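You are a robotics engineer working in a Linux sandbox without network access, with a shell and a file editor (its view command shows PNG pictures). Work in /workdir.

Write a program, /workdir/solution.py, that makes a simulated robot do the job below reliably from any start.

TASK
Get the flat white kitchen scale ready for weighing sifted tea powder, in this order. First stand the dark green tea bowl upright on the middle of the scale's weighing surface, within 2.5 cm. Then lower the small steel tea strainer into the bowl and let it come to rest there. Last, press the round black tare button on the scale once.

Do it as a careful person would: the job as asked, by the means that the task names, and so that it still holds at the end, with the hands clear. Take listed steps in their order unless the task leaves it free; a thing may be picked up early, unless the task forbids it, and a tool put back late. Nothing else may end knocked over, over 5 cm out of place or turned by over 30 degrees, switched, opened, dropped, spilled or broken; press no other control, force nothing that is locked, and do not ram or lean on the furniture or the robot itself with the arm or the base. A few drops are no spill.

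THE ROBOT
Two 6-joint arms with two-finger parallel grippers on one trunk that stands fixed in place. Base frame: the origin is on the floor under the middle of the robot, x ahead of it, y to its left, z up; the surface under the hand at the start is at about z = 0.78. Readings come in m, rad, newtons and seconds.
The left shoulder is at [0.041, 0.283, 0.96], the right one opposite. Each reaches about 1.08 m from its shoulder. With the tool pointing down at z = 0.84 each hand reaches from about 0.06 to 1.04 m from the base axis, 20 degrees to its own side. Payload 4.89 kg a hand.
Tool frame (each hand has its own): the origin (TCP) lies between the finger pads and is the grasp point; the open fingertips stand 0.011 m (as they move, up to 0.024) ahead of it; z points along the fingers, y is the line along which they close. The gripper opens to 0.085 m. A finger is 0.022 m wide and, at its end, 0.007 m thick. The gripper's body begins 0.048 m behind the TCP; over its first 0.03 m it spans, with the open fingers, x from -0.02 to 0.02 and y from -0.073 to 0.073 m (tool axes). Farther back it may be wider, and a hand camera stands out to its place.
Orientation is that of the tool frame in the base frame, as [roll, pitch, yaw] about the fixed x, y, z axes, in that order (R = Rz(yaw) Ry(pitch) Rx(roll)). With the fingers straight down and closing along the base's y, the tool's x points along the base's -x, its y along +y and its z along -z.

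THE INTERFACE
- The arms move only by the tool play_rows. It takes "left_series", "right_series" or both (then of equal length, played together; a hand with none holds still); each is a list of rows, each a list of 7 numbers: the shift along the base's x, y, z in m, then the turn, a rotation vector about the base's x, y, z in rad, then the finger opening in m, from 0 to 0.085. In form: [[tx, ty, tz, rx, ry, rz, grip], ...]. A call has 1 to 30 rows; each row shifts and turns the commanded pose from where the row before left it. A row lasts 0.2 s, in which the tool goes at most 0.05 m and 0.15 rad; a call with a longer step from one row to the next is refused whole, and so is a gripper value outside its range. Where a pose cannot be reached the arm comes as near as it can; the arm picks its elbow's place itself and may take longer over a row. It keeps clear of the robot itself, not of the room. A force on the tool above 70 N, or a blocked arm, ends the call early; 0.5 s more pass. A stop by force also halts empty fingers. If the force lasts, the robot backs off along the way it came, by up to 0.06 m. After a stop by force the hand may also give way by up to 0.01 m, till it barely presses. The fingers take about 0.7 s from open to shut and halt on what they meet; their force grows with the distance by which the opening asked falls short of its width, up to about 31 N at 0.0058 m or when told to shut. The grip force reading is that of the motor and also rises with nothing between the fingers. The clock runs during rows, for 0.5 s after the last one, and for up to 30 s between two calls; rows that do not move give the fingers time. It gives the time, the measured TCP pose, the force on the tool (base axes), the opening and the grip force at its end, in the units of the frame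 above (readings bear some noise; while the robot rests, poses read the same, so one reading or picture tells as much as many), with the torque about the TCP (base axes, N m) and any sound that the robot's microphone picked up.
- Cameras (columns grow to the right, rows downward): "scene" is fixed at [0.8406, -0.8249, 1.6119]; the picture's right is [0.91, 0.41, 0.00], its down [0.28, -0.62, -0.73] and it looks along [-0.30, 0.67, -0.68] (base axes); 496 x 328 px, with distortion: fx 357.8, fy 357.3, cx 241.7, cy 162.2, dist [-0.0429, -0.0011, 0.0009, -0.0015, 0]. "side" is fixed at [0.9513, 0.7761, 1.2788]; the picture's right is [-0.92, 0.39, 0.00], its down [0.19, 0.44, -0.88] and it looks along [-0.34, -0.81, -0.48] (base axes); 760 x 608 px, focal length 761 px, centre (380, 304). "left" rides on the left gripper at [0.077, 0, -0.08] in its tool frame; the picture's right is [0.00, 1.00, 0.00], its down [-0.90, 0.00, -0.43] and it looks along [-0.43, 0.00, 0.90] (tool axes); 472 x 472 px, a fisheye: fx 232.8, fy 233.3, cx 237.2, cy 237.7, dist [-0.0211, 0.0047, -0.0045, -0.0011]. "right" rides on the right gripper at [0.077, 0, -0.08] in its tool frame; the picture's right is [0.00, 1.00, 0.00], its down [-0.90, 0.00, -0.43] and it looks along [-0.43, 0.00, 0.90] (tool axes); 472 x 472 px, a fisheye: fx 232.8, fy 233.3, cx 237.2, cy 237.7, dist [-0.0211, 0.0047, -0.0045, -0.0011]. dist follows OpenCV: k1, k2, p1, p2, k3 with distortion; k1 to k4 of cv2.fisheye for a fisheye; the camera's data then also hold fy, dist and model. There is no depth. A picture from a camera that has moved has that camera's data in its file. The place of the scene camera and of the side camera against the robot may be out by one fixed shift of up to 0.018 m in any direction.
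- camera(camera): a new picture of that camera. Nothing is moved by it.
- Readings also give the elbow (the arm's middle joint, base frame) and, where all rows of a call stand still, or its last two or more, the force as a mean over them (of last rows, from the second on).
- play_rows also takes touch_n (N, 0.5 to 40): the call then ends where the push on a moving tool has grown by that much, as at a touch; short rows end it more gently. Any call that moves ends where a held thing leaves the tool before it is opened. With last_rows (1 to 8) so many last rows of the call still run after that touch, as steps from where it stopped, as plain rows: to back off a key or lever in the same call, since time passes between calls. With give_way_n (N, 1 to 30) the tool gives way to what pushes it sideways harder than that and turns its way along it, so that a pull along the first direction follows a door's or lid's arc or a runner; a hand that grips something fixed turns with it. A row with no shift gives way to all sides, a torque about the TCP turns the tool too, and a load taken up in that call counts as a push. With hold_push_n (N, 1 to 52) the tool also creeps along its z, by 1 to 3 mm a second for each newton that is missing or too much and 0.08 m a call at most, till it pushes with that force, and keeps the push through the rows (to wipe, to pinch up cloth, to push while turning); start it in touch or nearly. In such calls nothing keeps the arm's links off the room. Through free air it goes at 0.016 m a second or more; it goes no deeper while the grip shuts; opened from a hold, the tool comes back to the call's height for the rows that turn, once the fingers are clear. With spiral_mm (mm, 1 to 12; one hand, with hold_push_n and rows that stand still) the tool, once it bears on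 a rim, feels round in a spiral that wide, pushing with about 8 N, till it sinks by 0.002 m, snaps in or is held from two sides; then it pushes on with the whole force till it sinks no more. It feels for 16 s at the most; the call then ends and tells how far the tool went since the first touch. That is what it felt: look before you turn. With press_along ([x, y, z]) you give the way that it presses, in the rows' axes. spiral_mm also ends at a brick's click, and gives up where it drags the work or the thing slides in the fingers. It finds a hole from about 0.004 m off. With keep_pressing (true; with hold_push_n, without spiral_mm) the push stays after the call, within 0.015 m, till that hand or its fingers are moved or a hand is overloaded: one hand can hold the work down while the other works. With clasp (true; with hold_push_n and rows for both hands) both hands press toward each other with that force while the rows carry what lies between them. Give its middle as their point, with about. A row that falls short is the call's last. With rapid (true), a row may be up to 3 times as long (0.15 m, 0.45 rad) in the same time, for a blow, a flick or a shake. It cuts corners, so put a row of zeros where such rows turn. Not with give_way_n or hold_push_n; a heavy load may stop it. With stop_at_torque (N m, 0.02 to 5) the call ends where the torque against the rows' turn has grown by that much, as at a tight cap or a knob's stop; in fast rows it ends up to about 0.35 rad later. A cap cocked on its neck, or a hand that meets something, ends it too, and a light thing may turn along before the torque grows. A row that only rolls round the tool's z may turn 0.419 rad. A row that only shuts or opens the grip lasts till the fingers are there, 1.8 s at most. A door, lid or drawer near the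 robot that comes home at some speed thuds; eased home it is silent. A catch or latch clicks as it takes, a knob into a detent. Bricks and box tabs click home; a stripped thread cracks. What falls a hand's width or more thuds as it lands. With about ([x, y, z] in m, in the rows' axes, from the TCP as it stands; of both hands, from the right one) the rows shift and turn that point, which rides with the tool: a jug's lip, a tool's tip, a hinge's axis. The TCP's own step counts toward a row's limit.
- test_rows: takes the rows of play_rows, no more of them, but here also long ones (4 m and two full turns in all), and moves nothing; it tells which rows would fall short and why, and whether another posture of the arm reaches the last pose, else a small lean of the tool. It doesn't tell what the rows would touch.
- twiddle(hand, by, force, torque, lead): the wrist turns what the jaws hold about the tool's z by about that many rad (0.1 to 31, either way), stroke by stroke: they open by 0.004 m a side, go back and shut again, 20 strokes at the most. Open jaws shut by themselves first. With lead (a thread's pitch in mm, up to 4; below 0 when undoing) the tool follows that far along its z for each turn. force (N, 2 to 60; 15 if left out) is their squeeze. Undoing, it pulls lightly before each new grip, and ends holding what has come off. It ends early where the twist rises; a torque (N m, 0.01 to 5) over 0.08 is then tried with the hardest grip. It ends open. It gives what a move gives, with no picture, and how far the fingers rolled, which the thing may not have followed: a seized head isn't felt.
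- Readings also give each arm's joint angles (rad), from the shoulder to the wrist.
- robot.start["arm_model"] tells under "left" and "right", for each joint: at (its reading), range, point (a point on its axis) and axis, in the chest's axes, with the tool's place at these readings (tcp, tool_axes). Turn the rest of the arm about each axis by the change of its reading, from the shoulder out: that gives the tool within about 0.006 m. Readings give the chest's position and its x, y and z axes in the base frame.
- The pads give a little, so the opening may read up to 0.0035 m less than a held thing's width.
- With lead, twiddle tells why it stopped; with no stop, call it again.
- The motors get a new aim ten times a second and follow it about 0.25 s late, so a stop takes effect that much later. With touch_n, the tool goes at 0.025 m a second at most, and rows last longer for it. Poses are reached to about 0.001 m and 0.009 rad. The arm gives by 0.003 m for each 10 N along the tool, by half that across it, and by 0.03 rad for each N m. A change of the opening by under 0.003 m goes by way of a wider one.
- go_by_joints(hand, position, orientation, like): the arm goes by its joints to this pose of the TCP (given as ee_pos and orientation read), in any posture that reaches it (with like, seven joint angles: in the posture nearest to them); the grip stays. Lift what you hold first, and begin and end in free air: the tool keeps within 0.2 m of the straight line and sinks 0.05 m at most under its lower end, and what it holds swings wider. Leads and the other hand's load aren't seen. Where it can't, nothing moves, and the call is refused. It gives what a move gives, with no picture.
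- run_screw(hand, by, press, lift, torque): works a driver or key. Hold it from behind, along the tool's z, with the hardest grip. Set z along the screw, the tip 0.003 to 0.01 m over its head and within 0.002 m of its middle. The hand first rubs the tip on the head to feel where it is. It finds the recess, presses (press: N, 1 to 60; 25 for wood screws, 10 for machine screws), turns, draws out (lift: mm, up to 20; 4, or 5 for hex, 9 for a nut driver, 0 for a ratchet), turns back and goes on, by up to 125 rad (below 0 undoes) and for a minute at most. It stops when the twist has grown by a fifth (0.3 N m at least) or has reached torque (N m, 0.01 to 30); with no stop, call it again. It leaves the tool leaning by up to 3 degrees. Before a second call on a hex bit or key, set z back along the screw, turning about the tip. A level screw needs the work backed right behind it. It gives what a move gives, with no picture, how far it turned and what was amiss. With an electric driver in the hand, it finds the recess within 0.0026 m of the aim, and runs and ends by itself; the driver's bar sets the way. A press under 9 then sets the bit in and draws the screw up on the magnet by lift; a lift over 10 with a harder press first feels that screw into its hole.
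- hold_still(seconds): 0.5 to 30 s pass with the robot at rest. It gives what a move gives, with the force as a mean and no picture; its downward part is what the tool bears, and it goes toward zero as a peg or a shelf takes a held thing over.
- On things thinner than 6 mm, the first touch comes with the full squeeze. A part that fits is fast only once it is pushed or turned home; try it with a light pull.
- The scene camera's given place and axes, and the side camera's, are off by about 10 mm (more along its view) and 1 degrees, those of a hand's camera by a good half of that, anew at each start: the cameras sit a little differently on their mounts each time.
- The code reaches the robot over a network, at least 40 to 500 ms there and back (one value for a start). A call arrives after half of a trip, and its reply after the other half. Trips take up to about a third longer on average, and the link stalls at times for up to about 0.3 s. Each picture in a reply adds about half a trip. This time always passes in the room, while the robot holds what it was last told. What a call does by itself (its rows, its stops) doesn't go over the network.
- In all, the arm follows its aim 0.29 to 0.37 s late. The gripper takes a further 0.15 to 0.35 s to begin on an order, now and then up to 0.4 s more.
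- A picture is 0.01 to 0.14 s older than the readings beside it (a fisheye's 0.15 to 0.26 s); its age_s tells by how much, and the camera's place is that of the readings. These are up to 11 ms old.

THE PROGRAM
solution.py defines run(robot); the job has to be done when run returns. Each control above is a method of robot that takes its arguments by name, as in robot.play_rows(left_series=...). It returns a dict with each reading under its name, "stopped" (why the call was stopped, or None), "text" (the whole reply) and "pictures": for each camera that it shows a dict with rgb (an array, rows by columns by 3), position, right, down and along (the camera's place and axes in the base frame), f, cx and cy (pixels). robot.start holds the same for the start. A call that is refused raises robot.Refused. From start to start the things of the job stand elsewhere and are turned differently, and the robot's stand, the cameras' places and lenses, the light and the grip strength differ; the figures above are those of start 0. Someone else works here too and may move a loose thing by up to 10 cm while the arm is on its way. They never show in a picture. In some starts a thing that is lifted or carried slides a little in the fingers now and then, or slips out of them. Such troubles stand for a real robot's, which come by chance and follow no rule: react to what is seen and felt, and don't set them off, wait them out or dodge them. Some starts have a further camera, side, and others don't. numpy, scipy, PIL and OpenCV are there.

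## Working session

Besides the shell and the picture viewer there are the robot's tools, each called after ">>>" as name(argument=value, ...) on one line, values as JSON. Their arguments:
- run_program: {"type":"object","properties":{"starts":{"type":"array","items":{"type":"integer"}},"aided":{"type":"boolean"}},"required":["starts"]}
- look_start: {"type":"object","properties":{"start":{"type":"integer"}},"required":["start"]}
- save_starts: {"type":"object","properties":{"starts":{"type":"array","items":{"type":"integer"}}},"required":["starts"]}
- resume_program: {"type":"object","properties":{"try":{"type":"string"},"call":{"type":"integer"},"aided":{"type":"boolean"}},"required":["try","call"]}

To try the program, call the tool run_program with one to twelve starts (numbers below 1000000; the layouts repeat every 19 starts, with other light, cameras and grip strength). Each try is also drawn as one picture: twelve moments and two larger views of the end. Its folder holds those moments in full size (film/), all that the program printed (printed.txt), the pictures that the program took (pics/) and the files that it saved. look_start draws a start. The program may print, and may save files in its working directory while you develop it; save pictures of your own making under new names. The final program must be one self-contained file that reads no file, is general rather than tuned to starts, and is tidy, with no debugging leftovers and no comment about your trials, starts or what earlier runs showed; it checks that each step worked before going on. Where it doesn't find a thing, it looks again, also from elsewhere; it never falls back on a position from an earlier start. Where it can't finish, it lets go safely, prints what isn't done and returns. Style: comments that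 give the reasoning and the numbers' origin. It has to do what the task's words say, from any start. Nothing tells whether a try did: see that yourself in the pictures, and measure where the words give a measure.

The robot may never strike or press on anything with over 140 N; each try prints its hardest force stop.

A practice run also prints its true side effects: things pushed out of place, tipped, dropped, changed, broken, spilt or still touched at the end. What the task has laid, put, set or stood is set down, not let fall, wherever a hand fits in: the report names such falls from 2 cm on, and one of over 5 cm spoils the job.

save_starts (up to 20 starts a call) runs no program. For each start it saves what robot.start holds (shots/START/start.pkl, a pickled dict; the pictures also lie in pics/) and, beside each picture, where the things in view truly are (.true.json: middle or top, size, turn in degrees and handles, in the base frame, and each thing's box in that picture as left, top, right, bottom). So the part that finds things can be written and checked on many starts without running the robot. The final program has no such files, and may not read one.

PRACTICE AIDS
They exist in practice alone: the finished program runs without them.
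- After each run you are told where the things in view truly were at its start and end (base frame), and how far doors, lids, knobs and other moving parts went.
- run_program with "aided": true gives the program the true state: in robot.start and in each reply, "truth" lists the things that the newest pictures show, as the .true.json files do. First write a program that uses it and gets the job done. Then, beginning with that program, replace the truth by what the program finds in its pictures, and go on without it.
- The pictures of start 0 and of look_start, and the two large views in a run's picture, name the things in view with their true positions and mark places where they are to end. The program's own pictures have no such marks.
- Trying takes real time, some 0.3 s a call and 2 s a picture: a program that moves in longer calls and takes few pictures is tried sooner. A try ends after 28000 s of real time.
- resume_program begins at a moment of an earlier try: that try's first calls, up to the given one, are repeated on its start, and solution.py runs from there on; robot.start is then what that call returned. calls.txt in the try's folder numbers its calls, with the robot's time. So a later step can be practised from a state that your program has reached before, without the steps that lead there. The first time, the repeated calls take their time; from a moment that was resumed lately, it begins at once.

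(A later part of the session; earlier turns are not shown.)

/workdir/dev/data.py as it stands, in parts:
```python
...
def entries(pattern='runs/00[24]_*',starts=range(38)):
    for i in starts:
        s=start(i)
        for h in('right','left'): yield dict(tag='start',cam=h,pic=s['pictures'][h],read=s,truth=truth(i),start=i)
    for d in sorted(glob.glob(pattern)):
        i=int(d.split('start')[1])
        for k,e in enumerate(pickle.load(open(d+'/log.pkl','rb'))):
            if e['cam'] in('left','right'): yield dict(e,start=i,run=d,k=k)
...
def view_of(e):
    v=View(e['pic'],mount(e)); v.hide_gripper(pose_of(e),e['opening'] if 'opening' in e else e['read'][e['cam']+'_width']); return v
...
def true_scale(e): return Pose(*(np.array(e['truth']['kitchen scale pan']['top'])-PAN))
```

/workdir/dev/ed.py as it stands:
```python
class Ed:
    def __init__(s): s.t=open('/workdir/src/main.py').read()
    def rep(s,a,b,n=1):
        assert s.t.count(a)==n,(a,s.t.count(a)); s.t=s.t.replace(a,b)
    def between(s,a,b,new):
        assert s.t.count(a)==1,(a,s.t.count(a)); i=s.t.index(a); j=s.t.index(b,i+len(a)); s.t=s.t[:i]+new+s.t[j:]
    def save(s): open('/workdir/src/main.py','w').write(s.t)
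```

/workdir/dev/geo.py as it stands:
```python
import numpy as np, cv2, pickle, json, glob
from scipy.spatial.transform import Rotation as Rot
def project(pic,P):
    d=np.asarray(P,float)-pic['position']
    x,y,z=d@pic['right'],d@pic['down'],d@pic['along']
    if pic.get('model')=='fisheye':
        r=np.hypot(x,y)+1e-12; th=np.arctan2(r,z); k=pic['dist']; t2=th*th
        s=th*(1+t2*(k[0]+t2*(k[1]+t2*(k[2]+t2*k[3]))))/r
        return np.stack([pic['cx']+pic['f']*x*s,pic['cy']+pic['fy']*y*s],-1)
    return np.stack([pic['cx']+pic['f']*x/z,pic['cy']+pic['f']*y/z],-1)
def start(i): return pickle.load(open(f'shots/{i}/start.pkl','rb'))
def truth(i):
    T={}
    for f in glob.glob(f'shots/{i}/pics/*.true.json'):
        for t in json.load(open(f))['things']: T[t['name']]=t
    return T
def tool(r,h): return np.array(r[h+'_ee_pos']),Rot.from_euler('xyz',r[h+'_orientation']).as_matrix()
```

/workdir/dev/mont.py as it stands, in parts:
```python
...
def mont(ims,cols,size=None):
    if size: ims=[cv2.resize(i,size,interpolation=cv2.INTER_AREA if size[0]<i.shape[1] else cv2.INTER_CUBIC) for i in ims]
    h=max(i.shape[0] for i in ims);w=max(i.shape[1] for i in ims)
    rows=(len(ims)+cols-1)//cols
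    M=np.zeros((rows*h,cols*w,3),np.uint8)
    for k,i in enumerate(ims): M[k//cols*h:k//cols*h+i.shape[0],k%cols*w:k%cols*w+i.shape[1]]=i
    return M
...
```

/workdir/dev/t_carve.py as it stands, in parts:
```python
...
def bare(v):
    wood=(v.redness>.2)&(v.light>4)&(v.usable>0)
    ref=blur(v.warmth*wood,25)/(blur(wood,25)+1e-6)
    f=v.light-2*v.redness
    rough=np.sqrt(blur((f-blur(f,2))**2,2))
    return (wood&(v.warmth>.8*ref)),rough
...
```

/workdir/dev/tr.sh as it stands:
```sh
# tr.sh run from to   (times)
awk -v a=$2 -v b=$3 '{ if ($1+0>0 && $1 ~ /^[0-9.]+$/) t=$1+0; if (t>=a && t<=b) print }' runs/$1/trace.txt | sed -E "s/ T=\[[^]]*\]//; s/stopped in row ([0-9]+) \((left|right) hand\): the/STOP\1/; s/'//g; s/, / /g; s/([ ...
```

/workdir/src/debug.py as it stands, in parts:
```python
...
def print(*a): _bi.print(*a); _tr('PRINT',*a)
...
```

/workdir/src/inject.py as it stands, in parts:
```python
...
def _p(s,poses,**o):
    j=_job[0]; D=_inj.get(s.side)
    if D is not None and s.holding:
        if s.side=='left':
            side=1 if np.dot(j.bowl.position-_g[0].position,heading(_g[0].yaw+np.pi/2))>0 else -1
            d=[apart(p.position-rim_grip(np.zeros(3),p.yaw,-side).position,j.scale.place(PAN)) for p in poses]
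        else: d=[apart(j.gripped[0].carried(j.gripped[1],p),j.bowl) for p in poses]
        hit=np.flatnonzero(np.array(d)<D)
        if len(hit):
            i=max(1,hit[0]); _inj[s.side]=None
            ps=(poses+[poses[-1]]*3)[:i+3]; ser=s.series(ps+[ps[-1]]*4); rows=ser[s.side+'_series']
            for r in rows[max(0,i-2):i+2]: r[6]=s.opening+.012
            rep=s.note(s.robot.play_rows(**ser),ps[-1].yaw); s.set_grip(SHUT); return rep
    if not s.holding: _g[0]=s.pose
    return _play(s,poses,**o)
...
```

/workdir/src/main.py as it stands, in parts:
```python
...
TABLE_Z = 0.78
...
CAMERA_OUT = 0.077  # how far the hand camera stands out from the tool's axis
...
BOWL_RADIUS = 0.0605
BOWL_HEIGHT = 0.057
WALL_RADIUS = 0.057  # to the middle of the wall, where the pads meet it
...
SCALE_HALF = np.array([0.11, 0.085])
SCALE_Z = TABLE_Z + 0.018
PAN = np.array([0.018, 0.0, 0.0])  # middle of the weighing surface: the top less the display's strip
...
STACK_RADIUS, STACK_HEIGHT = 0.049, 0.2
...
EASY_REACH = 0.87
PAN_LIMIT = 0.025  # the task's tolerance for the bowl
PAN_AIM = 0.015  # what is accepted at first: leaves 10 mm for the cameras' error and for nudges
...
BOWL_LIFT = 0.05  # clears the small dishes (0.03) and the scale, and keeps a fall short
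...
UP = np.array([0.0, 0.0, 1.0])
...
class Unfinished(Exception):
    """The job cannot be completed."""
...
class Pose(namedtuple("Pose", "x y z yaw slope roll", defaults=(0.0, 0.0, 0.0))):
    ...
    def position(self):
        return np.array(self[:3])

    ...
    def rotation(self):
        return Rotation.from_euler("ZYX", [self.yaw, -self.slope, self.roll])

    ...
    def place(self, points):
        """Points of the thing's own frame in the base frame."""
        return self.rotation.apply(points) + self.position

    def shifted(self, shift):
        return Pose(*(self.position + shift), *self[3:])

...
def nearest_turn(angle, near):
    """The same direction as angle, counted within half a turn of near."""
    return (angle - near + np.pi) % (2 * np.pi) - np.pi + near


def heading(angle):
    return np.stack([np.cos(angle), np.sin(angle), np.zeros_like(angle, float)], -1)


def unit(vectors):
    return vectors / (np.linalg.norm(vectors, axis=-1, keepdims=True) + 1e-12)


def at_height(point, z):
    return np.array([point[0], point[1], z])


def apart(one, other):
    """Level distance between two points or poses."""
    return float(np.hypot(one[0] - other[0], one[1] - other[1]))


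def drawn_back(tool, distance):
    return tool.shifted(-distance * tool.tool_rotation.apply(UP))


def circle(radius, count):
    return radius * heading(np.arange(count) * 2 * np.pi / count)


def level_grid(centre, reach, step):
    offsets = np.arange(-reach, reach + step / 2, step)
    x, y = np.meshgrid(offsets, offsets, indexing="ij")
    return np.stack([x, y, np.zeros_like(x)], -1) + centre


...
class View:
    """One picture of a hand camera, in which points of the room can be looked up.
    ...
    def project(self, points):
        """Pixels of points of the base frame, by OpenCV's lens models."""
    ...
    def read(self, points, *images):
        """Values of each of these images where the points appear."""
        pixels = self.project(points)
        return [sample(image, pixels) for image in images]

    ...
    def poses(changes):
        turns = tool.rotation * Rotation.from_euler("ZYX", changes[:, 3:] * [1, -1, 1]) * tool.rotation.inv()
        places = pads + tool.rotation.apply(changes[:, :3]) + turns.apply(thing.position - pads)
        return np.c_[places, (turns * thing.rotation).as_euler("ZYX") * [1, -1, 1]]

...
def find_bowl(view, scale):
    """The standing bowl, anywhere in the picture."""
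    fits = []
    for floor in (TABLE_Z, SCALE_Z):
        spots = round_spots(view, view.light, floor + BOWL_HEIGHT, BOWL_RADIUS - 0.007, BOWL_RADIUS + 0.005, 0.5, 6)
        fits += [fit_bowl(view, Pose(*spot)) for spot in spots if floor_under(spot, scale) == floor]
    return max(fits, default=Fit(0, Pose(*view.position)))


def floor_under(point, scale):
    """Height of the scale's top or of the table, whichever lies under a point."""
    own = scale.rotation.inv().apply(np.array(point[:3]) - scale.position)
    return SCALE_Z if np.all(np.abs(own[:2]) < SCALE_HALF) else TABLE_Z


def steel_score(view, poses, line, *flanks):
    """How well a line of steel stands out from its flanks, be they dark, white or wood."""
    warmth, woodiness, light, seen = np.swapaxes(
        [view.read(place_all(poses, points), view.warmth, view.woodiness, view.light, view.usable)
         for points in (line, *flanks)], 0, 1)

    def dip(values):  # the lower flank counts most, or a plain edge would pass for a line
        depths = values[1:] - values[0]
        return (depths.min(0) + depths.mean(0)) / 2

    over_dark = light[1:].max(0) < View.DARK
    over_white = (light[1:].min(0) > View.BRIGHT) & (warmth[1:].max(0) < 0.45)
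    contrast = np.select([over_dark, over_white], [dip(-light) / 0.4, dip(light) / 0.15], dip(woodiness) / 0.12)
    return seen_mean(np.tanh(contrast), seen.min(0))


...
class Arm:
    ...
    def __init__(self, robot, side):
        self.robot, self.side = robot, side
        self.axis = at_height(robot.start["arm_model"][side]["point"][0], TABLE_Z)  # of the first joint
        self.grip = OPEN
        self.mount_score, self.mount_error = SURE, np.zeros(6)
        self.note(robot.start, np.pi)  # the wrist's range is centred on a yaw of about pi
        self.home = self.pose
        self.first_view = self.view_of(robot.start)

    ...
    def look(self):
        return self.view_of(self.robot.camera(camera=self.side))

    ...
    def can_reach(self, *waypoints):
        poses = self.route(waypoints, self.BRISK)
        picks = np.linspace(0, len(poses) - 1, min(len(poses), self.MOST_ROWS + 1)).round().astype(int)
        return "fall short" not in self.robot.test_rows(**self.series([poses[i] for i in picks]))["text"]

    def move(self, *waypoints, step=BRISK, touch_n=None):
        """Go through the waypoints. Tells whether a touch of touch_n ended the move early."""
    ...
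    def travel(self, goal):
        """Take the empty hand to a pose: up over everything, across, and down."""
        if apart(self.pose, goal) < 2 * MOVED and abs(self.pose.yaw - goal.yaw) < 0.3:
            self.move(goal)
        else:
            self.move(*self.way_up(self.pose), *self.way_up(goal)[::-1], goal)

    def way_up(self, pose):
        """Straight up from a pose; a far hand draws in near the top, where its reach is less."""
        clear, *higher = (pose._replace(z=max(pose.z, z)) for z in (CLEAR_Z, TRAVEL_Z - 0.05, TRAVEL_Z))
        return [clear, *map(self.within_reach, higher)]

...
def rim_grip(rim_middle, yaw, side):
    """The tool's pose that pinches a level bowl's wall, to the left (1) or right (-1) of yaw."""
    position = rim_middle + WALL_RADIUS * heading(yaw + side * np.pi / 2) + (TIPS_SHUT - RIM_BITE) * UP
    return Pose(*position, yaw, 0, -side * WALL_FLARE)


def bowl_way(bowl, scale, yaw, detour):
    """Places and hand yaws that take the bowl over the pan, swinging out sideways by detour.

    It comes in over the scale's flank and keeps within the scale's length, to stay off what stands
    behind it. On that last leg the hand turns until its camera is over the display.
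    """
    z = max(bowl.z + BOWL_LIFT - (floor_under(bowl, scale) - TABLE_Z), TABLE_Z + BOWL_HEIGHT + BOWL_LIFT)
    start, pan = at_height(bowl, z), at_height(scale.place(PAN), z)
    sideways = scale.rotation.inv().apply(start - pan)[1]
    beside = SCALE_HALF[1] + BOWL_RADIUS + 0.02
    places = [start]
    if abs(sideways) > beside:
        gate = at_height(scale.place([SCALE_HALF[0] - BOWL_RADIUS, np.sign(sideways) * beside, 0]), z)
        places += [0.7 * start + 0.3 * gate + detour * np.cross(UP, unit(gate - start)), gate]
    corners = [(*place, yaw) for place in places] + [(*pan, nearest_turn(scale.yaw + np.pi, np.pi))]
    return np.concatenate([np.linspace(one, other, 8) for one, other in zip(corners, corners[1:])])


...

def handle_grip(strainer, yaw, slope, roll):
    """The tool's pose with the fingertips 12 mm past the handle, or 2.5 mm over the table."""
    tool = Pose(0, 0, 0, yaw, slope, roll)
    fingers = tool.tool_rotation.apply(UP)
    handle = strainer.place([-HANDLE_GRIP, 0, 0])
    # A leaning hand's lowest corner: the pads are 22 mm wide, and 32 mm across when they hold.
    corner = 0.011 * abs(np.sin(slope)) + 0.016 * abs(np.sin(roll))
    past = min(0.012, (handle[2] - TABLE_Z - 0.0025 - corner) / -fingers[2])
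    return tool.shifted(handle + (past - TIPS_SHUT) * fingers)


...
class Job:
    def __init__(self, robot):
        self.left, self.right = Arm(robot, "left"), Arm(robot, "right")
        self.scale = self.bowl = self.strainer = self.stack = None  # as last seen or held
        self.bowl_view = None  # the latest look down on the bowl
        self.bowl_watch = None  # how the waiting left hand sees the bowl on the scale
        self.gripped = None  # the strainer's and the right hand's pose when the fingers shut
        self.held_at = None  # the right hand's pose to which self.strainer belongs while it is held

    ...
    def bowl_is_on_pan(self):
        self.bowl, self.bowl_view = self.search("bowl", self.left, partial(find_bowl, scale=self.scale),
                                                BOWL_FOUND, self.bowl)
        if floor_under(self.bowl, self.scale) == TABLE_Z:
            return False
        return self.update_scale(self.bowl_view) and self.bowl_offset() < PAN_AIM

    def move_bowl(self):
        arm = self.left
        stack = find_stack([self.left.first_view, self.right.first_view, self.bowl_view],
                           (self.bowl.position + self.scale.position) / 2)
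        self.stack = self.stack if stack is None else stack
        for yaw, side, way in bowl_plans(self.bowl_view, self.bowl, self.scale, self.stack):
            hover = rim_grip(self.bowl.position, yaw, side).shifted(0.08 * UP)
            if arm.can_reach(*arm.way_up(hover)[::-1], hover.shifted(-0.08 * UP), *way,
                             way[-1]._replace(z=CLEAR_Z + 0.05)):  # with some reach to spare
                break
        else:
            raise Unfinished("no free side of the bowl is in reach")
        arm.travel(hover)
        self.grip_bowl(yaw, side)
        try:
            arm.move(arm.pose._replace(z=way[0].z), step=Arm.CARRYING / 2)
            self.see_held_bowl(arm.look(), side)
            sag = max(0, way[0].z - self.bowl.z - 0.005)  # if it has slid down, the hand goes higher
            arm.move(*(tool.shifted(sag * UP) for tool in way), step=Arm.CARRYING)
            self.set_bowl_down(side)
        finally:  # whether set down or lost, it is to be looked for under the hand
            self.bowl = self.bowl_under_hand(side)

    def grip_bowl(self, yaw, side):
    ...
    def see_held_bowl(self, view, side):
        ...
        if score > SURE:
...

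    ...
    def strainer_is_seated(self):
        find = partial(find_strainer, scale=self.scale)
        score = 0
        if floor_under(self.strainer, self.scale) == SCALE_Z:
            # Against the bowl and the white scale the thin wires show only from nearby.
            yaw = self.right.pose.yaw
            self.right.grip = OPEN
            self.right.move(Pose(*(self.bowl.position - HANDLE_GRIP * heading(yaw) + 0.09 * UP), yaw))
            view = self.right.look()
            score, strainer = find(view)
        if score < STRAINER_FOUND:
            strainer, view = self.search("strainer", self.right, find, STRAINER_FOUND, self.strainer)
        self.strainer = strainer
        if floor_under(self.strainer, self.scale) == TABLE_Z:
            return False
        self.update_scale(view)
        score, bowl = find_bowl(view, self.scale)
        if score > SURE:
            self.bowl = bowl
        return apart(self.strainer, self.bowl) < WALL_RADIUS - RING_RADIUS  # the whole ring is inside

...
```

>>> run_program(starts=[14,13,3,5], aided=true)

```text
start 14: the program crashed; ended at 123 s after 85 calls; force stops 0; side effects: dish was pushed out of place; picture: runs/009_start14/film.png
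truly, at the start (base frame, m): tea bowl middle [0.831, 0.238, 0.81], turned -22.0 degrees; kitchen scale pan top [0.698, -0.13, 0.798], turned -90.0 degrees; tea strainer middle [0.423, -0.227, 0.804], turned -176.0 degrees; kitchen scale tare button middle [0.594, -0.185, 0.799], slid to -0.0 (shut 0.0, open 0.002); plastic cup middle [0.632, 0.179, 0.926], turned -90.0 degrees; plastic cup middle [0.632, 0.179, 0.921], turned -90.0 degrees; plastic cup middle [0.632, 0.179, 0.916], turned -90.0 degrees; plastic cup middle [0.632, 0.179, 0.911], turned -90.0 degrees; plastic cup middle [0.632, 0.179, 0.906], turned -90.0 degrees; plastic cup middle [0.632, 0.179, 0.901], turned -90.0 degrees; plastic cup middle [0.632, 0.179, 0.896], turned -90.0 degrees; plastic cup middle [0.632, 0.179, 0.891], turned -90.0 degrees; plastic cup middle [0.632, 0.179, 0.886], turned -90.0 degrees; plastic cup middle [0.632, 0.179, 0.881], turned -90.0 degrees; plastic cup middle [0.632, 0.179, 0.876], turned -90.0 degrees; plastic cup middle [0.632, 0.179, 0.872], turned -90.0 degrees
truly, at the end (base frame, m): tea bowl middle [0.701, -0.128, 0.828], turned -78.0 degrees; kitchen scale pan top [0.698, -0.13, 0.798], turned -90.0 degrees; tea strainer middle [0.423, -0.227, 0.804], turned -176.0 degrees; kitchen scale tare button middle [0.594, -0.185, 0.799], slid to -0.0 (shut 0.0, open 0.002); plastic cup middle [0.632, 0.179, 0.926], turned -90.0 degrees; plastic cup middle [0.632, 0.179, 0.921], turned -90.0 degrees; plastic cup middle [0.632, 0.179, 0.916], turned -90.0 degrees; plastic cup middle [0.632, 0.179, 0.911], turned -90.0 degrees; plastic cup middle [0.632, 0.179, 0.906], turned -90.0 degrees; plastic cup middle [0.632, 0.179, 0.901], turned -90.0 degrees;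 plastic cup middle [0.632, 0.179, 0.896], turned -90.0 degrees; plastic cup middle [0.632, 0.179, 0.891], turned -90.0 degrees; kitchen scale middle [0.68, -0.13, 0.789], turned -90.0 degrees; plastic cup middle [0.632, 0.179, 0.886], turned -90.0 degrees; plastic cup middle [0.632, 0.179, 0.881], turned -90.0 degrees; plastic cup middle [0.632, 0.179, 0.876], turned -90.0 degrees
truly, parts that move: kitchen scale tare button slides from 0 (shut) to 2 (open) mm: -0 at the start, -0 to -0 on the way, -0 at the end
inject {'left': 0.2, 'right': 0.11}
Trying the bowl again: it slipped out of the fingers.
Trying the bowl again: it is no longer where it was.
Trying the bowl again: the arm fell short.
While the left hand backed off, the arm fell short.
Traceback (most recent call last):
  File "solution.py", line 1157, in run
    try: _run(robot)
         ~~~~^^^^^^^
  File "solution.py", line 1105, in run
    steps[0][1]()
    ~~~~~~~~~~~^^
  File "solution.py", line 941, in seat_strainer
    self.repeat("strainer", self.right, self.strainer_is_seated, self.move_strainer)
    ~~~~~~~~~~~^^^^^^^^^^^^^^^^^^^^^^^^^^^^^^^^^^^^^^^^^^^^^^^^^^^^^^^^^^^^^^^^^^^^^
  File "solution.py", line 807, in repeat
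    attempt()
    ~~~~~~~^^
  File "solution.py", line 966, in move_strainer
    self.grip_strainer()
    ~~~~~~~~~~~~~~~~~~^^
  File "solution.py", line 1005, in grip_strainer
    arm.set_grip(SHUT)
    ~~~~~~~~~~~~^^^^^^
  File "solution.py", line 656, in set_grip
    self.play([self.pose] * 4)
    ~~~~~~~~~^^^^^^^^^^^^^^^^^
  File "solution.py", line 1175, in _p
    else: d=[apart(j.gripped[0].carried(j.gripped[1],p),j.bowl) for p in poses]
                   ~~~~~~~~~^^^
TypeError: 'NoneType' object is not subscriptable

start 13: the program crashed; ended at 112 s after 76 calls; force stops 0; side effects: none; picture: runs/009_start13/film.png
truly, at the start (base frame, m): tea bowl middle [0.876, 0.269, 0.81], turned 79.0 degrees; kitchen scale pan top [0.698, -0.08, 0.798], turned -90.0 degrees; tea strainer middle [0.291, -0.449, 0.804], turned -111.0 degrees; kitchen scale tare button middle [0.594, -0.135, 0.799], slid to -0.0 (shut 0.0, open 0.002); plastic cup middle [0.632, 0.229, 0.926], turned -90.0 degrees; plastic cup middle [0.632, 0.229, 0.921], turned -90.0 degrees; plastic cup middle [0.632, 0.229, 0.916], turned -90.0 degrees; plastic cup middle [0.632, 0.229, 0.911], turned -90.0 degrees; plastic cup middle [0.632, 0.229, 0.906], turned -90.0 degrees; plastic cup middle [0.632, 0.229, 0.901], turned -90.0 degrees; plastic cup middle [0.632, 0.229, 0.896], turned -90.0 degrees; plastic cup middle [0.632, 0.229, 0.891], turned -90.0 degrees; plastic cup middle [0.632, 0.229, 0.886], turned -90.0 degrees; plastic cup middle [0.632, 0.229, 0.881], turned -90.0 degrees; plastic cup middle [0.632, 0.229, 0.876], turned -90.0 degrees; plastic cup middle [0.632, 0.229, 0.872], turned -90.0 degrees
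truly, at the end (base frame, m): tea bowl middle [0.695, -0.078, 0.828], turned 43.0 degrees; kitchen scale pan top [0.698, -0.08, 0.798], turned -90.0 degrees; tea strainer middle [0.287, -0.351, 0.804], turned -110.0 degrees; kitchen scale tare button middle [0.594, -0.135, 0.799], slid to -0.0 (shut 0.0, open 0.002); plastic cup middle [0.632, 0.229, 0.926], turned -90.0 degrees; plastic cup middle [0.632, 0.229, 0.921], turned -90.0 degrees; plastic cup middle [0.632, 0.229, 0.916], turned -90.0 degrees; plastic cup middle [0.632, 0.229, 0.911], turned -90.0 degrees; plastic cup middle [0.632, 0.229, 0.906], turned -90.0 degrees; plastic cup middle [0.632, 0.229, 0.901], turned -90.0 degrees; plastic cup middle [0.632, 0.229, 0.896], turned -90.0 degrees; plastic cup middle [0.632, 0.229, 0.891], turned -90.0 degrees; plastic cup middle [0.632, 0.229, 0.886], turned -90.0 degrees; plastic cup middle [0.632, 0.229, 0.881], turned -90.0 degrees; plastic cup middle [0.632, 0.229, 0.876], turned -90.0 degrees; plastic cup middle [0.632, 0.229, 0.872], turned -90.0 degrees
truly, parts that move: kitchen scale tare button slides from 0 (shut) to 2 (open) mm: -0 at the start, -0 to -0 on the way, -0 at the end
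inject {'left': 0.15, 'right': 0.08}
Trying the bowl again: it slipped out of the fingers.
Trying the bowl again: it slipped out of the fingers.
Trying the strainer again: it is no longer where it was.
Traceback (most recent call last):
  File "solution.py", line 1157, in run
    try: _run(robot)
         ~~~~^^^^^^^
  File "solution.py", line 1105, in run
    steps[0][1]()
    ~~~~~~~~~~~^^
  File "solution.py", line 941, in seat_strainer
    self.repeat("strainer", self.right, self.strainer_is_seated, self.move_strainer)
    ~~~~~~~~~~~^^^^^^^^^^^^^^^^^^^^^^^^^^^^^^^^^^^^^^^^^^^^^^^^^^^^^^^^^^^^^^^^^^^^^
  File "solution.py", line 807, in repeat
    attempt()
    ~~~~~~~^^
  File "solution.py", line 966, in move_strainer
    self.grip_strainer()
    ~~~~~~~~~~~~~~~~~~^^
  File "solution.py", line 1005, in grip_strainer
    arm.set_grip(SHUT)
    ~~~~~~~~~~~~^^^^^^
  File "solution.py", line 656, in set_grip
    self.play([self.pose] * 4)
    ~~~~~~~~~^^^^^^^^^^^^^^^^^
  File "solution.py", line 1175, in _p
    else: d=[apart(j.gripped[0].carried(j.gripped[1],p),j.bowl) for p in poses]
                   ~~~~~~~~~^^^
TypeError: 'NoneType' object is not subscriptable

start 3: the program crashed; ended at 113 s after 59 calls; force stops 0; side effects: none; picture: runs/009_start3/film.png
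truly, at the start (base frame, m): tea bowl middle [0.813, 0.313, 0.81], turned 122.0 degrees; kitchen scale pan top [0.698, -0.08, 0.798], turned -90.0 degrees; tea strainer middle [0.343, -0.317, 0.804], turned -112.0 degrees; kitchen scale tare button middle [0.594, -0.135, 0.799], slid to -0.0 (shut 0.0, open 0.002); plastic cup middle [0.632, 0.229, 0.926], turned -90.0 degrees; plastic cup middle [0.632, 0.229, 0.921], turned -90.0 degrees; plastic cup middle [0.632, 0.229, 0.916], turned -90.0 degrees; plastic cup middle [0.632, 0.229, 0.911], turned -90.0 degrees; plastic cup middle [0.632, 0.229, 0.906], turned -90.0 degrees; plastic cup middle [0.632, 0.229, 0.901], turned -90.0 degrees; plastic cup middle [0.632, 0.229, 0.896], turned -90.0 degrees; plastic cup middle [0.632, 0.229, 0.891], turned -90.0 degrees; plastic cup middle [0.632, 0.229, 0.886], turned -90.0 degrees; plastic cup middle [0.632, 0.229, 0.881], turned -90.0 degrees; plastic cup middle [0.632, 0.229, 0.876], turned -90.0 degrees; plastic cup middle [0.632, 0.229, 0.872], turned -90.0 degrees
truly, at the end (base frame, m): tea bowl middle [0.697, -0.08, 0.828], turned 85.0 degrees; kitchen scale pan top [0.698, -0.08, 0.798], turned -90.0 degrees; tea strainer middle [0.354, -0.374, 0.804], turned -110.0 degrees; kitchen scale tare button middle [0.594, -0.135, 0.799], slid to -0.0 (shut 0.0, open 0.002); plastic cup middle [0.632, 0.229, 0.926], turned -90.0 degrees; plastic cup middle [0.632, 0.229, 0.921], turned -90.0 degrees; plastic cup middle [0.632, 0.229, 0.916], turned -90.0 degrees; plastic cup middle [0.632, 0.229, 0.911], turned -90.0 degrees; plastic cup middle [0.632, 0.229, 0.906], turned -90.0 degrees; plastic cup middle [0.632, 0.229, 0.901], turned -90.0 degrees; plastic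 cup middle [0.632, 0.229, 0.896], turned -90.0 degrees; plastic cup middle [0.632, 0.229, 0.891], turned -90.0 degrees; plastic cup middle [0.632, 0.229, 0.886], turned -90.0 degrees; plastic cup middle [0.632, 0.229, 0.881], turned -90.0 degrees; plastic cup middle [0.632, 0.229, 0.876], turned -90.0 degrees; plastic cup middle [0.632, 0.229, 0.872], turned -90.0 degrees
truly, parts that move: kitchen scale tare button slides from 0 (shut) to 2 (open) mm: -0 at the start, -0 to -0 on the way, -0 at the end
inject {'left': 0.1, 'right': 0.055}
Trying the bowl again: it slipped out of the fingers.
Trying the strainer again: it is no longer where it was.
Traceback (most recent call last):
  File "solution.py", line 1157, in run
    try: _run(robot)
         ~~~~^^^^^^^
  File "solution.py", line 1105, in run
    steps[0][1]()
    ~~~~~~~~~~~^^
  File "solution.py", line 941, in seat_strainer
    self.repeat("strainer", self.right, self.strainer_is_seated, self.move_strainer)
    ~~~~~~~~~~~^^^^^^^^^^^^^^^^^^^^^^^^^^^^^^^^^^^^^^^^^^^^^^^^^^^^^^^^^^^^^^^^^^^^^
  File "solution.py", line 807, in repeat
    attempt()
    ~~~~~~~^^
  File "solution.py", line 966, in move_strainer
    self.grip_strainer()
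    ~~~~~~~~~~~~~~~~~~^^
  File "solution.py", line 1005, in grip_strainer
    arm.set_grip(SHUT)
    ~~~~~~~~~~~~^^^^^^
  File "solution.py", line 656, in set_grip
    self.play([self.pose] * 4)
    ~~~~~~~~~^^^^^^^^^^^^^^^^^
  File "solution.py", line 1175, in _p
    else: d=[apart(j.gripped[0].carried(j.gripped[1],p),j.bowl) for p in poses]
                   ~~~~~~~~~^^^
TypeError: 'NoneType' object is not subscriptable

start 5: the program crashed; ended at 91 s after 51 calls; force stops 0; side effects: none; picture: runs/009_start5/film.png
truly, at the start (base frame, m): tea bowl middle [0.821, 0.384, 0.81], turned 57.0 degrees; kitchen scale pan top [0.698, -0.03, 0.798], turned -90.0 degrees; tea strainer middle [0.475, -0.387, 0.804], turned 106.0 degrees; kitchen scale tare button middle [0.594, -0.085, 0.799], slid to -0.0 (shut 0.0, open 0.002); plastic cup middle [0.632, 0.279, 0.926], turned -90.0 degrees; plastic cup middle [0.632, 0.279, 0.921], turned -90.0 degrees; plastic cup middle [0.632, 0.279, 0.916], turned -90.0 degrees; plastic cup middle [0.632, 0.279, 0.911], turned -90.0 degrees; plastic cup middle [0.632, 0.279, 0.906], turned -90.0 degrees; plastic cup middle [0.632, 0.279, 0.901], turned -90.0 degrees; plastic cup middle [0.632, 0.279, 0.896], turned -90.0 degrees; plastic cup middle [0.632, 0.279, 0.891], turned -90.0 degrees; plastic cup middle [0.632, 0.279, 0.886], turned -90.0 degrees; plastic cup middle [0.632, 0.279, 0.881], turned -90.0 degrees; plastic cup middle [0.632, 0.279, 0.876], turned -90.0 degrees; plastic cup middle [0.632, 0.279, 0.872], turned -90.0 degrees
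truly, at the end (base frame, m): tea bowl middle [0.701, -0.029, 0.828], turned 44.0 degrees; kitchen scale pan top [0.698, -0.03, 0.798], turned -90.0 degrees; tea strainer middle [0.475, -0.387, 0.804], turned 106.0 degrees; kitchen scale tare button middle [0.594, -0.085, 0.799], slid to -0.0 (shut 0.0, open 0.002); plastic cup middle [0.632, 0.279, 0.926], turned -90.0 degrees; plastic cup middle [0.632, 0.279, 0.921], turned -90.0 degrees; plastic cup middle [0.632, 0.279, 0.916], turned -90.0 degrees; plastic cup middle [0.632, 0.279, 0.911], turned -90.0 degrees; plastic cup middle [0.632, 0.279, 0.906], turned -90.0 degrees; plastic cup middle [0.632, 0.279, 0.901], turned -90.0 degrees; plastic cup middle [0.632, 0.279, 0.896], turned -90.0 degrees; plastic glove middle [0.666, -0.29, 0.78], its own corners [[0.538, -0.24, 0.78], [0.554, -0.385, 0.78], [0.698, -0.42, 0.781], [0.812, -0.246, 0.78]], 100% lying open; plastic cup middle [0.632, 0.279, 0.891], turned -90.0 degrees; plastic glove middle [0.659, -0.282, 0.782], its own corners [[0.552, -0.222, 0.78], [0.54, -0.365, 0.78], [0.676, -0.405, 0.796], [0.764, -0.217, 0.79]], 100% lying open; plastic cup middle [0.632, 0.279, 0.886], turned -90.0 degrees; plastic cup middle [0.632, 0.279, 0.881], turned -90.0 degrees
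truly, parts that move: kitchen scale tare button slides from 0 (shut) to 2 (open) mm: -0 at the start, -0 to -0 on the way, -0 at the end
inject {'left': 0.06, 'right': 0.03}
Trying the bowl again: it slipped out of the fingers.
Traceback (most recent call last):
  File "solution.py", line 1157, in run
    try: _run(robot)
         ~~~~^^^^^^^
  File "solution.py", line 1105, in run
    steps[0][1]()
    ~~~~~~~~~~~^^
  File "solution.py", line 941, in seat_strainer
    self.repeat("strainer", self.right, self.strainer_is_seated, self.move_strainer)
    ~~~~~~~~~~~^^^^^^^^^^^^^^^^^^^^^^^^^^^^^^^^^^^^^^^^^^^^^^^^^^^^^^^^^^^^^^^^^^^^^
  File "solution.py", line 807, in repeat
    attempt()
    ~~~~~~~^^
  File "solution.py", line 966, in move_strainer
    self.grip_strainer()
    ~~~~~~~~~~~~~~~~~~^^
  File "solution.py", line 1005, in grip_strainer
    arm.set_grip(SHUT)
    ~~~~~~~~~~~~^^^^^^
  File "solution.py", line 656, in set_grip
    self.play([self.pose] * 4)
    ~~~~~~~~~^^^^^^^^^^^^^^^^^
  File "solution.py", line 1175, in _p
    else: d=[apart(j.gripped[0].carried(j.gripped[1],p),j.bowl) for p in poses]
                   ~~~~~~~~~^^^
TypeError: 'NoneType' object is not subscriptable
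```

```bash
cd /workdir && sed -i 's/if D is not None and s.holding:/if D is not None and s.holding and s.opening<.025:/; s/if not s.holding: _g\[0\]=s.pose/if not s.holding or s.opening>.025: _g[0]=s.pose/' src/inject.py; bash dev/tr.sh 009_start14 22 72 | sed 's/(strainer.*//' | grep -v "upward_force\|find_stack" | cut -c1-150; for r in 13 3 5; do echo $r; grep -A5 "PRINT Trying the bowl" runs/009_start$r/trace.txt | grep "look \|find_bowl" | sed "s/('strainer.*//"; done; python3 dev/show.py 009_start14 3 4 7 8 9 10 11 13 14
```

```text
 25.6 l _p [.753 -.029 .886 | 208 0 -4] w=.0 F=[.02 -.15 .01] 
 27.0 l _p [.753 -.029 .886 | 208 0 -4] w=.0 F=[-.16 -.13 -.17] 
PRINT Trying the bowl again: it slipped out of the fingers.
 28.1 l _p [.755 -.029 .915 | 208 0 -4] w=.0 F=[-.6 -.1 -.1] 
 30.9 l _p [.763 .021 1.070 | 180 -0 0] w=.0847 F=[-1.0 -.8 -.4] 
 look 8 left 1.0 (bowl [.782 .073 .81] -28.0 0) 
 find_bowl .91 [.786 .070 .837 | 0 0 0]
 36.9 l _p [.728 .073 .916 | 270 0 4] w=.0847 F=[.2 -.2 .9] 
 look 9 left 1.0 (bowl [.782 .073 .81] -28.0 0) 
 find_bowl .92 [.784 .073 .837 | 0 0 0]
 fit_bowl .93 [.784 .075 .832 | 0 3 3]
 38.6 l _p [.730 .072 .874 | 270 -0 4] w=.05 F=[.4 .1 -.6] 
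 look 10 left 1.0 (bowl [.764 .153 .81] -28.0 0) 
 fit_bowl .27 [.778 .065 .837 | 0 0 0]
PRINT Trying the bowl again: it is no longer where it was.
 40.1 l _p [.728 .072 .916 | 270 -0 4] w=.05 F=[-.8 -.8 1.1] 
 44.5 l _p [.808 .080 1.069 | 180 0 0] w=.0847 F=[-.9 .1 .0] 
 look 11 left 1.0 (bowl [.762 .159 .81] -28.0 0) 
 find_bowl .91 [.765 .156 .837 | 0 0 0]
 48.3 l _p [.793 .107 .918 | 210 -0 -4] w=.0847 F=[.5 .5 -.2] 
 look 12 left 1.0 (bowl [.762 .159 .81] -28.0 0) 
 find_bowl .94 [.764 .157 .837 | 0 0 0]
 fit_bowl .96 [.765 .159 .833 | 0 2 2]
 50.0 l _p [.792 .109 .873 | 210 0 -4] w=.0503 F=[-.6 -.2 -.4] 
 look 13 left 1.0 (bowl [.762 .159 .81] -28.0 0) 
 fit_bowl .93 [.765 .157 .837 | 0 0 0]
 53.5 l _p [.794 .107 .837 | 210 0 -4] w=.0503 F=[-.3 .2 -.8] 
 look 14 left 1.0 (bowl [.762 .159 .81] -28.0 0) 
 fit_bowl .92 [.765 .156 .837 | 0 0 0]
 55.9 l _p [.794 .107 .838 | 210 -0 -4] w=.0051 F=[-.15 -.26 .2] 
 57.8 l _p [.794 .107 .886 | 210 0 -4] w=.0051 F=[.9 -.7 -2.9] 
 look 15 left 1.0 (bowl [.766 .158 .858] -31.0 0) 
 fit_held .79 [.767 .159 .884 | -1 1 -1]
 60.2 l _p [.874 .045 .886 | 210 -1 -4] w=.0051 F=[-.1 1.3 -2.1] row 6 (row 6: joint 3 at its end (1 is at the shoulder); short by .006 m and .0 rad)
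PRINT Trying the bowl again: the arm fell short.
 63.4 l _p [.874 .047 .859 | 210 -0 -4] w=.0046 F=[.3 .4 -3.1] STOP13 force on the tool changed by as much as 
 65.3 l _p [.873 .048 .859 | 210 -0 -4] w=.0349 F=[-.07 .04 -.65] 
 66.9 l _p [.873 .049 .903 | 210 -1 -4] w=.0349 F=[-.3 .2 .2] row 4 (row 4: joint 3 at its end (1 is at the shoulder); short by .008 m and .0 rad)
PRINT While the left hand backed off the arm fell short.
 68.2 l _p [.870 .049 .916 | 210 -1 -4] w=.0349 F=[.3 -.9 .4] 
 70.9 l _p [.824 .119 1.071 | 180 -0 0] w=.0851 F=[-.7 .7 -.4] 
 look 16 left 1.0 (bowl [.844 .089 .812] -10.0 7) 
 find_bowl .92 [.849 .089 .837 | 0 0 0]
13
   look 9 left 1.0 ('bowl', [0.724, 0.08, 0.81], 78.0, 0) 
      find_bowl 0.86 [0.726 0.081 0.837 | 0 0 0]
   look 14 left 1.0 ('bowl', [0.706, -0.025, 0.828], 55.0, 0) 
      find_bowl 0.88 [0.709 -0.026 0.855 | 0 0 0]
3
   look 8 left 0.95 ('bowl', [0.719, 0.003, 0.828], 83.0, 0) 
      find_bowl 0.89 [0.724 0.006 0.837 | 0 0 0]
5
   look 8 left 1.0 ('bowl', [0.711, 0.028, 0.828], 43.0, 0) 
      find_bowl 0.88 [0.714 0.027 0.855 | 0 0 0]
```

View /workdir/dev/v.png

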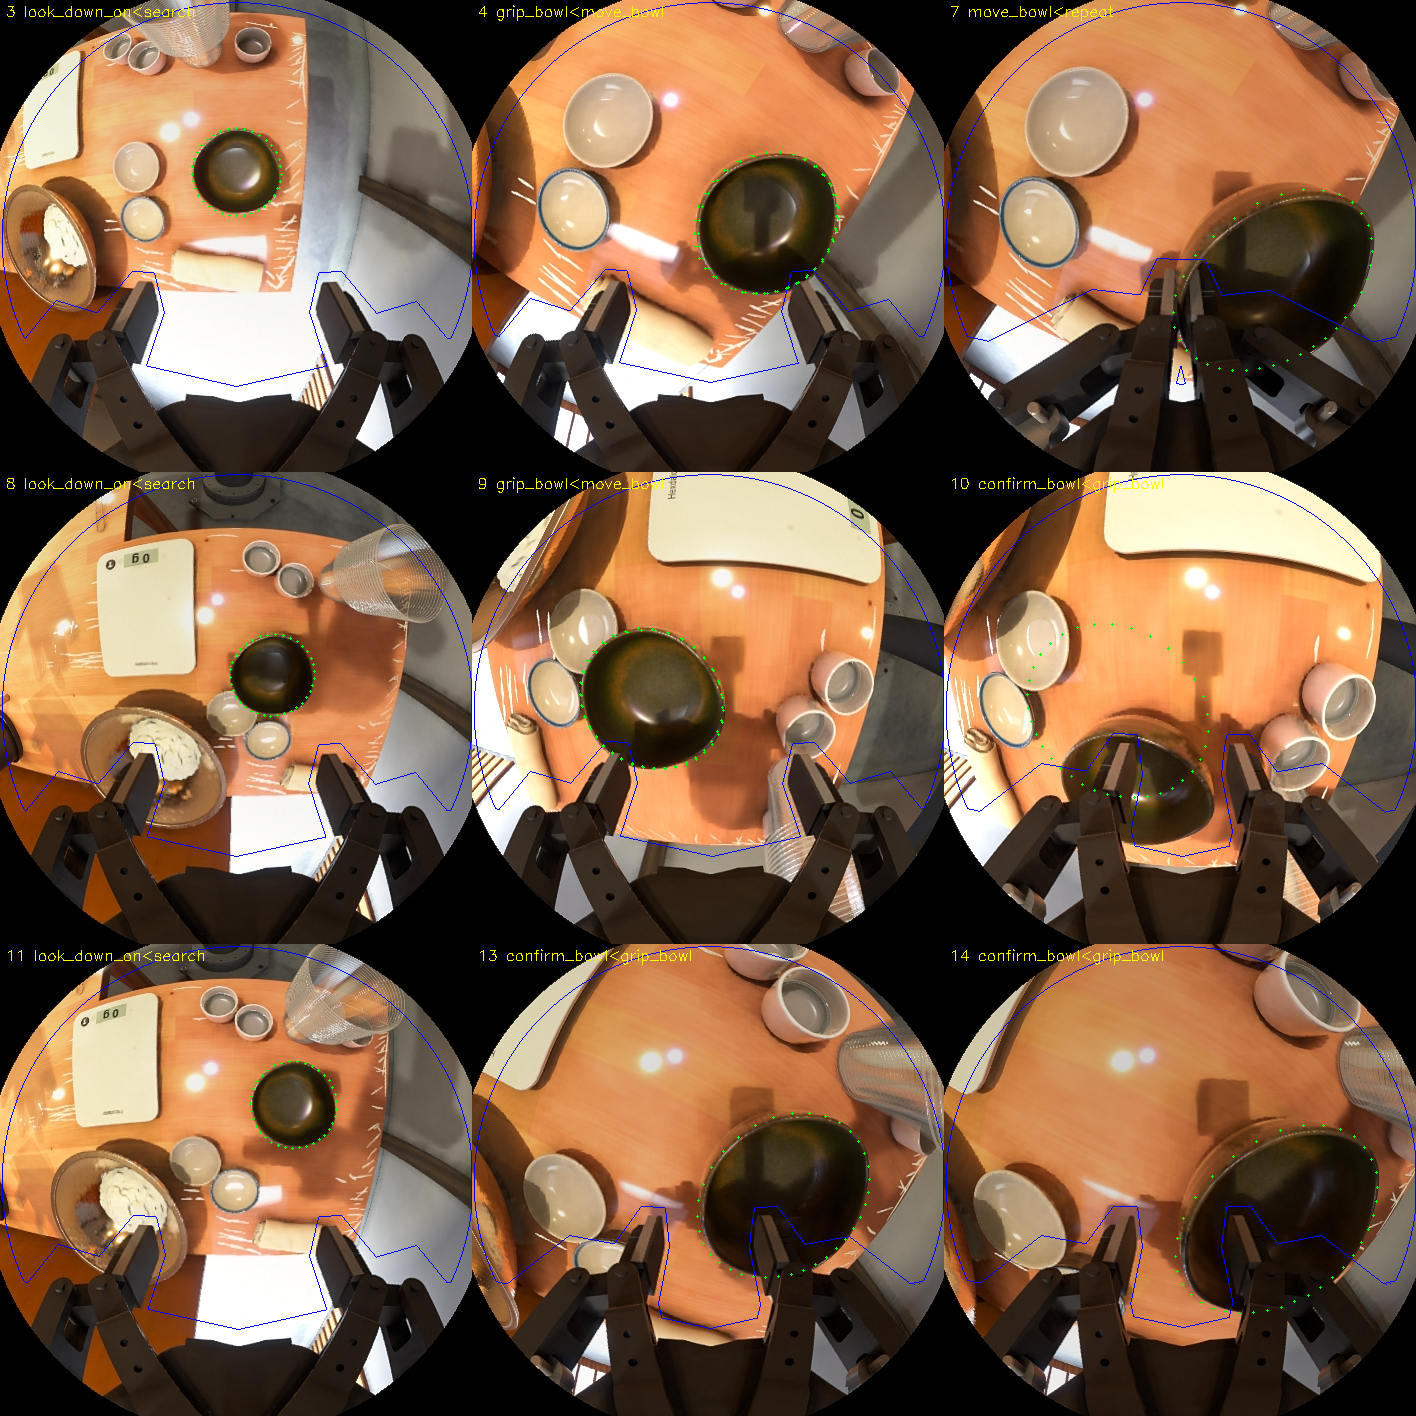

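```bash
cd /workdir && python3 - <<'E'
import sys; sys.path.insert(0,'dev')
from ed import Ed
e=Ed()
e.between('def bowl_way(bowl, scale, yaw, detour):','def handle_grip(strainer','''def clutter(view, places, bowl, scale):
    """1 where the table under these places is seen to be taken or to end, 0 where it is bare."""
    points = places * [1, 1, 0] + TABLE_Z * UP
    redness, seen = view.read(points, view.redness, view.usable)
    at_rim = view.position + (points - view.position) * (view.position[2] - bowl.z) / (view.position[2] - TABLE_Z)
    known_free = (np.minimum(apart(points, bowl), apart(at_rim, bowl)) < BOWL_RADIUS + 0.005) | (
        beyond_scale(points, scale) < 0.01)
    return np.where(known_free, 0, np.where(seen > 0.5, redness < View.WOOD_REDNESS, 0.5))


def bowl_plans(view, bowl, scale, stack, arm):
    """Ways to take the bowl to the pan, best first: (the side gripped, the tool's poses on the way).

    The bowl and the hand keep off the stack, and as far as they can over bare table, so that a bowl
    that slips hits nothing. A way costs its length; a stretch over clutter counts thirtyfold.
    """
    z = max(TABLE_Z + BOWL_HEIGHT + BOWL_LIFT, bowl.z + BOWL_LIFT / 2)
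    start, pan = at_height(bowl, z), at_height(scale.place(PAN), z)
    # The stack widens upward, so a bowl right beside it draws away as it rises.
    start += unit(at_height(start - stack, 0)) * max(0, BOWL_RADIUS + STACK_RADIUS + STACK_GAP - apart(start, stack))
    # The straight line, bowed by up to a quarter of its length and S-shaped by half of that.
    share = np.linspace(0, 1, 25)
    bends = np.array(list(product(np.linspace(-0.25, 0.25, 11), np.linspace(-0.12, 0.12, 7))))
    aside = bends @ np.sin(np.outer([np.pi, 2 * np.pi], share))
    ways = start + np.outer(share, pan - start) + aside[..., None] * np.cross(UP, pan - start)
    lengths = apart(ways[:, 1:], ways[:, :-1]).sum(1)
    footprint = np.r_[circle(0.5 * BOWL_RADIUS, 8), circle(BOWL_RADIUS, 12)]
    # Over the scale the hand turns its camera to the display, away from what stands behind.
    turned = np.interp(share, [max(0, 1 - 2 * SCALE_HALF[1] / (lengths.min() + 1e-6)), 1], [0, 1])
    plans = []
    for yaw, side in product(np.radians(range(60, 301, 15)), (1, -1)):
        yaws = yaw + turned * (nearest_turn(scale.yaw + np.pi, np.pi) - yaw)
        to_wall = heading(yaws + side * np.pi / 2)
        tools = ways + WALL_RADIUS * to_wall
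        # From above, the hand is four discs: the wrist, the two knuckles and the camera.
        discs = ((0, 0.05), (0.045 * to_wall, 0.03), (-0.045 * to_wall, 0.03), (CAMERA_OUT * heading(yaws), 0.04))
        hand_gaps = np.min([apart(tools + offset, stack) - radius for offset, radius in discs], 0) - STACK_RADIUS
        gaps = np.minimum(hand_gaps, apart(ways, stack) - BOWL_RADIUS - STACK_RADIUS)
        crowding = np.maximum(0, 2.5 - gaps / STACK_GAP) ** 2
        # A bowl that slips swings a little toward the hand, where the outer finger needs room too.
        under = clutter(view, (ways + 0.015 * to_wall)[:, :, None] + footprint, bowl, scale).mean((1, 2))
        beside = clutter(view, bowl.position + 0.09 * to_wall[0] + footprint / 3, bowl, scale).mean()
        costs = lengths * (1 + 30 * under + 10 * crowding.mean(1)) + beside + 0.15 * abs(yaw - np.pi)
        possible = (hand_gaps > STACK_GAP).all(1) & (apart(tools, arm.axis) < EASY_REACH + 0.005).all(1)
        if possible.any():
            best = np.where(possible, costs, np.inf).argmin()
            plans.append((costs[best], side, [rim_grip(*step, side) for step in zip(ways[best], yaws)]))
    return [plan[1:] for plan in sorted(plans)]


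''')
e.between('def apart(one, other):','def drawn_back','''def apart(one, other):
    """Level distance between points or poses."""
    return np.linalg.norm(np.asarray(one)[..., :2] - np.asarray(other)[..., :2], axis=-1)


''')
e.between('def floor_under(point, scale):','def steel_score','''def beyond_scale(points, scale):
    """How far points lie outside the scale's outline; below 0 inside it."""
    own = (np.asarray(points)[..., :3] - scale.position) @ scale.rotation.as_matrix()
    return (np.abs(own[..., :2]) - SCALE_HALF).max(-1)


def can_rest_on(floor, point, scale):
    """Whether a thing there can stand on the table or on the scale; at the scale's edge, on either."""
    return beyond_scale(point, scale) * (1 if floor == TABLE_Z else -1) > -0.02


''')
e.rep('if floor_under(spot, scale) == floor]','if can_rest_on(floor, spot, scale)]',2)
e.rep('if floor_under(self.bowl, self.scale) == TABLE_Z:','if beyond_scale(self.bowl, self.scale) > 0:')
e.rep('if floor_under(self.strainer, self.scale) == SCALE_Z:','if beyond_scale(self.strainer, self.scale) < 0:')
e.rep('if floor_under(self.strainer, self.scale) == TABLE_Z:','if beyond_scale(self.strainer, self.scale) > 0:')
e.rep('''PAN_LIMIT = 0.025 ''','''STACK_GAP = 0.015  # the least gap to the stack: the error of its place
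PAN_LIMIT = 0.025 ''')
e.between('''        self.stack = self.stack if stack is None else stack''','''            self.see_held_bowl(arm.look(), side)''','''        self.stack = self.stack if stack is None else stack
        for side, way in bowl_plans(self.bowl_view, self.bowl, self.scale, self.stack, arm):
            hover = rim_grip(self.bowl.position, way[0].yaw, side).shifted(0.08 * UP)
            if arm.can_reach(*arm.way_up(hover)[::-1], hover.shifted(-0.08 * UP), *way, *arm.way_up(way[-1])):
                break
        else:
            raise Unfinished("no free side of the bowl is in reach")
        arm.travel(hover)
        self.grip_bowl(hover.yaw, side)
        try:
            arm.move(arm.pose.shifted(0.015 * UP), way[0], step=Arm.CARRYING / 2)
''')
e.rep('''        self.scale = self.bowl = self.strainer = self.stack = None  # as last seen or held
''','''        self.scale = self.bowl = self.strainer = None  # as last seen or held
        self.stack = np.zeros(3)  # out of the way until it is seen
''')
e.save()
E
cat > dev/t_plan.py <<'E'
from data import *
import time,types
ims=[]; errs=[]
for run in sorted(glob.glob('runs/00[6789]_*')):
    L=pickle.load(open(run+'/log.pkl','rb')); i=int(run.split('start')[1])
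    arm=types.SimpleNamespace(axis=at_height(start(i%19)['arm_model']['left']['point'][0],TABLE_Z))
    for k,e in enumerate(L):
        F=dict(e.get('fits',[]))
        if 'find_stack' not in F: continue
        sc=true_scale(e); ts=sc.place(PAN)+[-.066,.309,0]; errs.append(round(1000*apart(F['find_stack'],ts)) if F['find_stack'] is not None else None)
        v=view_of(e); b=Pose(*F['find_bowl'][1]); t0=time.time(); P=bowl_plans(v,b,sc,F['find_stack'],arm); dt=time.time()-t0
        g=level_grid(at_height(sc.place([.08,.22,0]),TABLE_Z),.32,.002); px=v.project(g).astype(np.float32)
        im=cv2.remap(v.rgb,px,None,cv2.INTER_LINEAR)[:,:,::-1].copy(); im[...,0]+=120*clutter(v,g,b,sc); im=im.clip(0,255).astype(np.uint8)
        uv=lambda p:tuple(((np.array(p[:2])-g[0,0,:2])/.002).astype(int)[::-1].tolist())
        side,way=P[0]; cv2.circle(im,uv(ts),24,(0,0,255),1)
        for j,t in enumerate(way):
            c=t.position-rim_grip(np.zeros(3),t.yaw,side).position; cv2.circle(im,uv(c),1,(0,255,0),-1)
            if j%6==0: cv2.circle(im,uv(c),30,(0,255,0),1); cv2.line(im,uv(t),uv(t.place([.117,0,0])),(0,255,255),1); cv2.circle(im,uv(t),3,(0,255,255),-1)
        cv2.putText(im,f'{run[5:]} {k} n={len(P)}',(5,14),0,.45,(255,255,255),1); ims.append(im)
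print(arm.axis,errs,dt,len(ims))
cv2.imwrite('dev/v.png',mont([ims[j] for j in (0,1,5,8,10,11,12,13,-8,-7,-6,-5)],4))
E
python3 dev/t_plan.py
```

```text
[0.06 0.42 0.78] [2, 5, 2, 4, 7, 3, 5, 1, 3, 7, 4, 0, 6, 3, 5, 8, 2, 8, 4, 3, 7, 8, 3, 4, 2, 5, 8, 6] 0.23981404304504395 28
```

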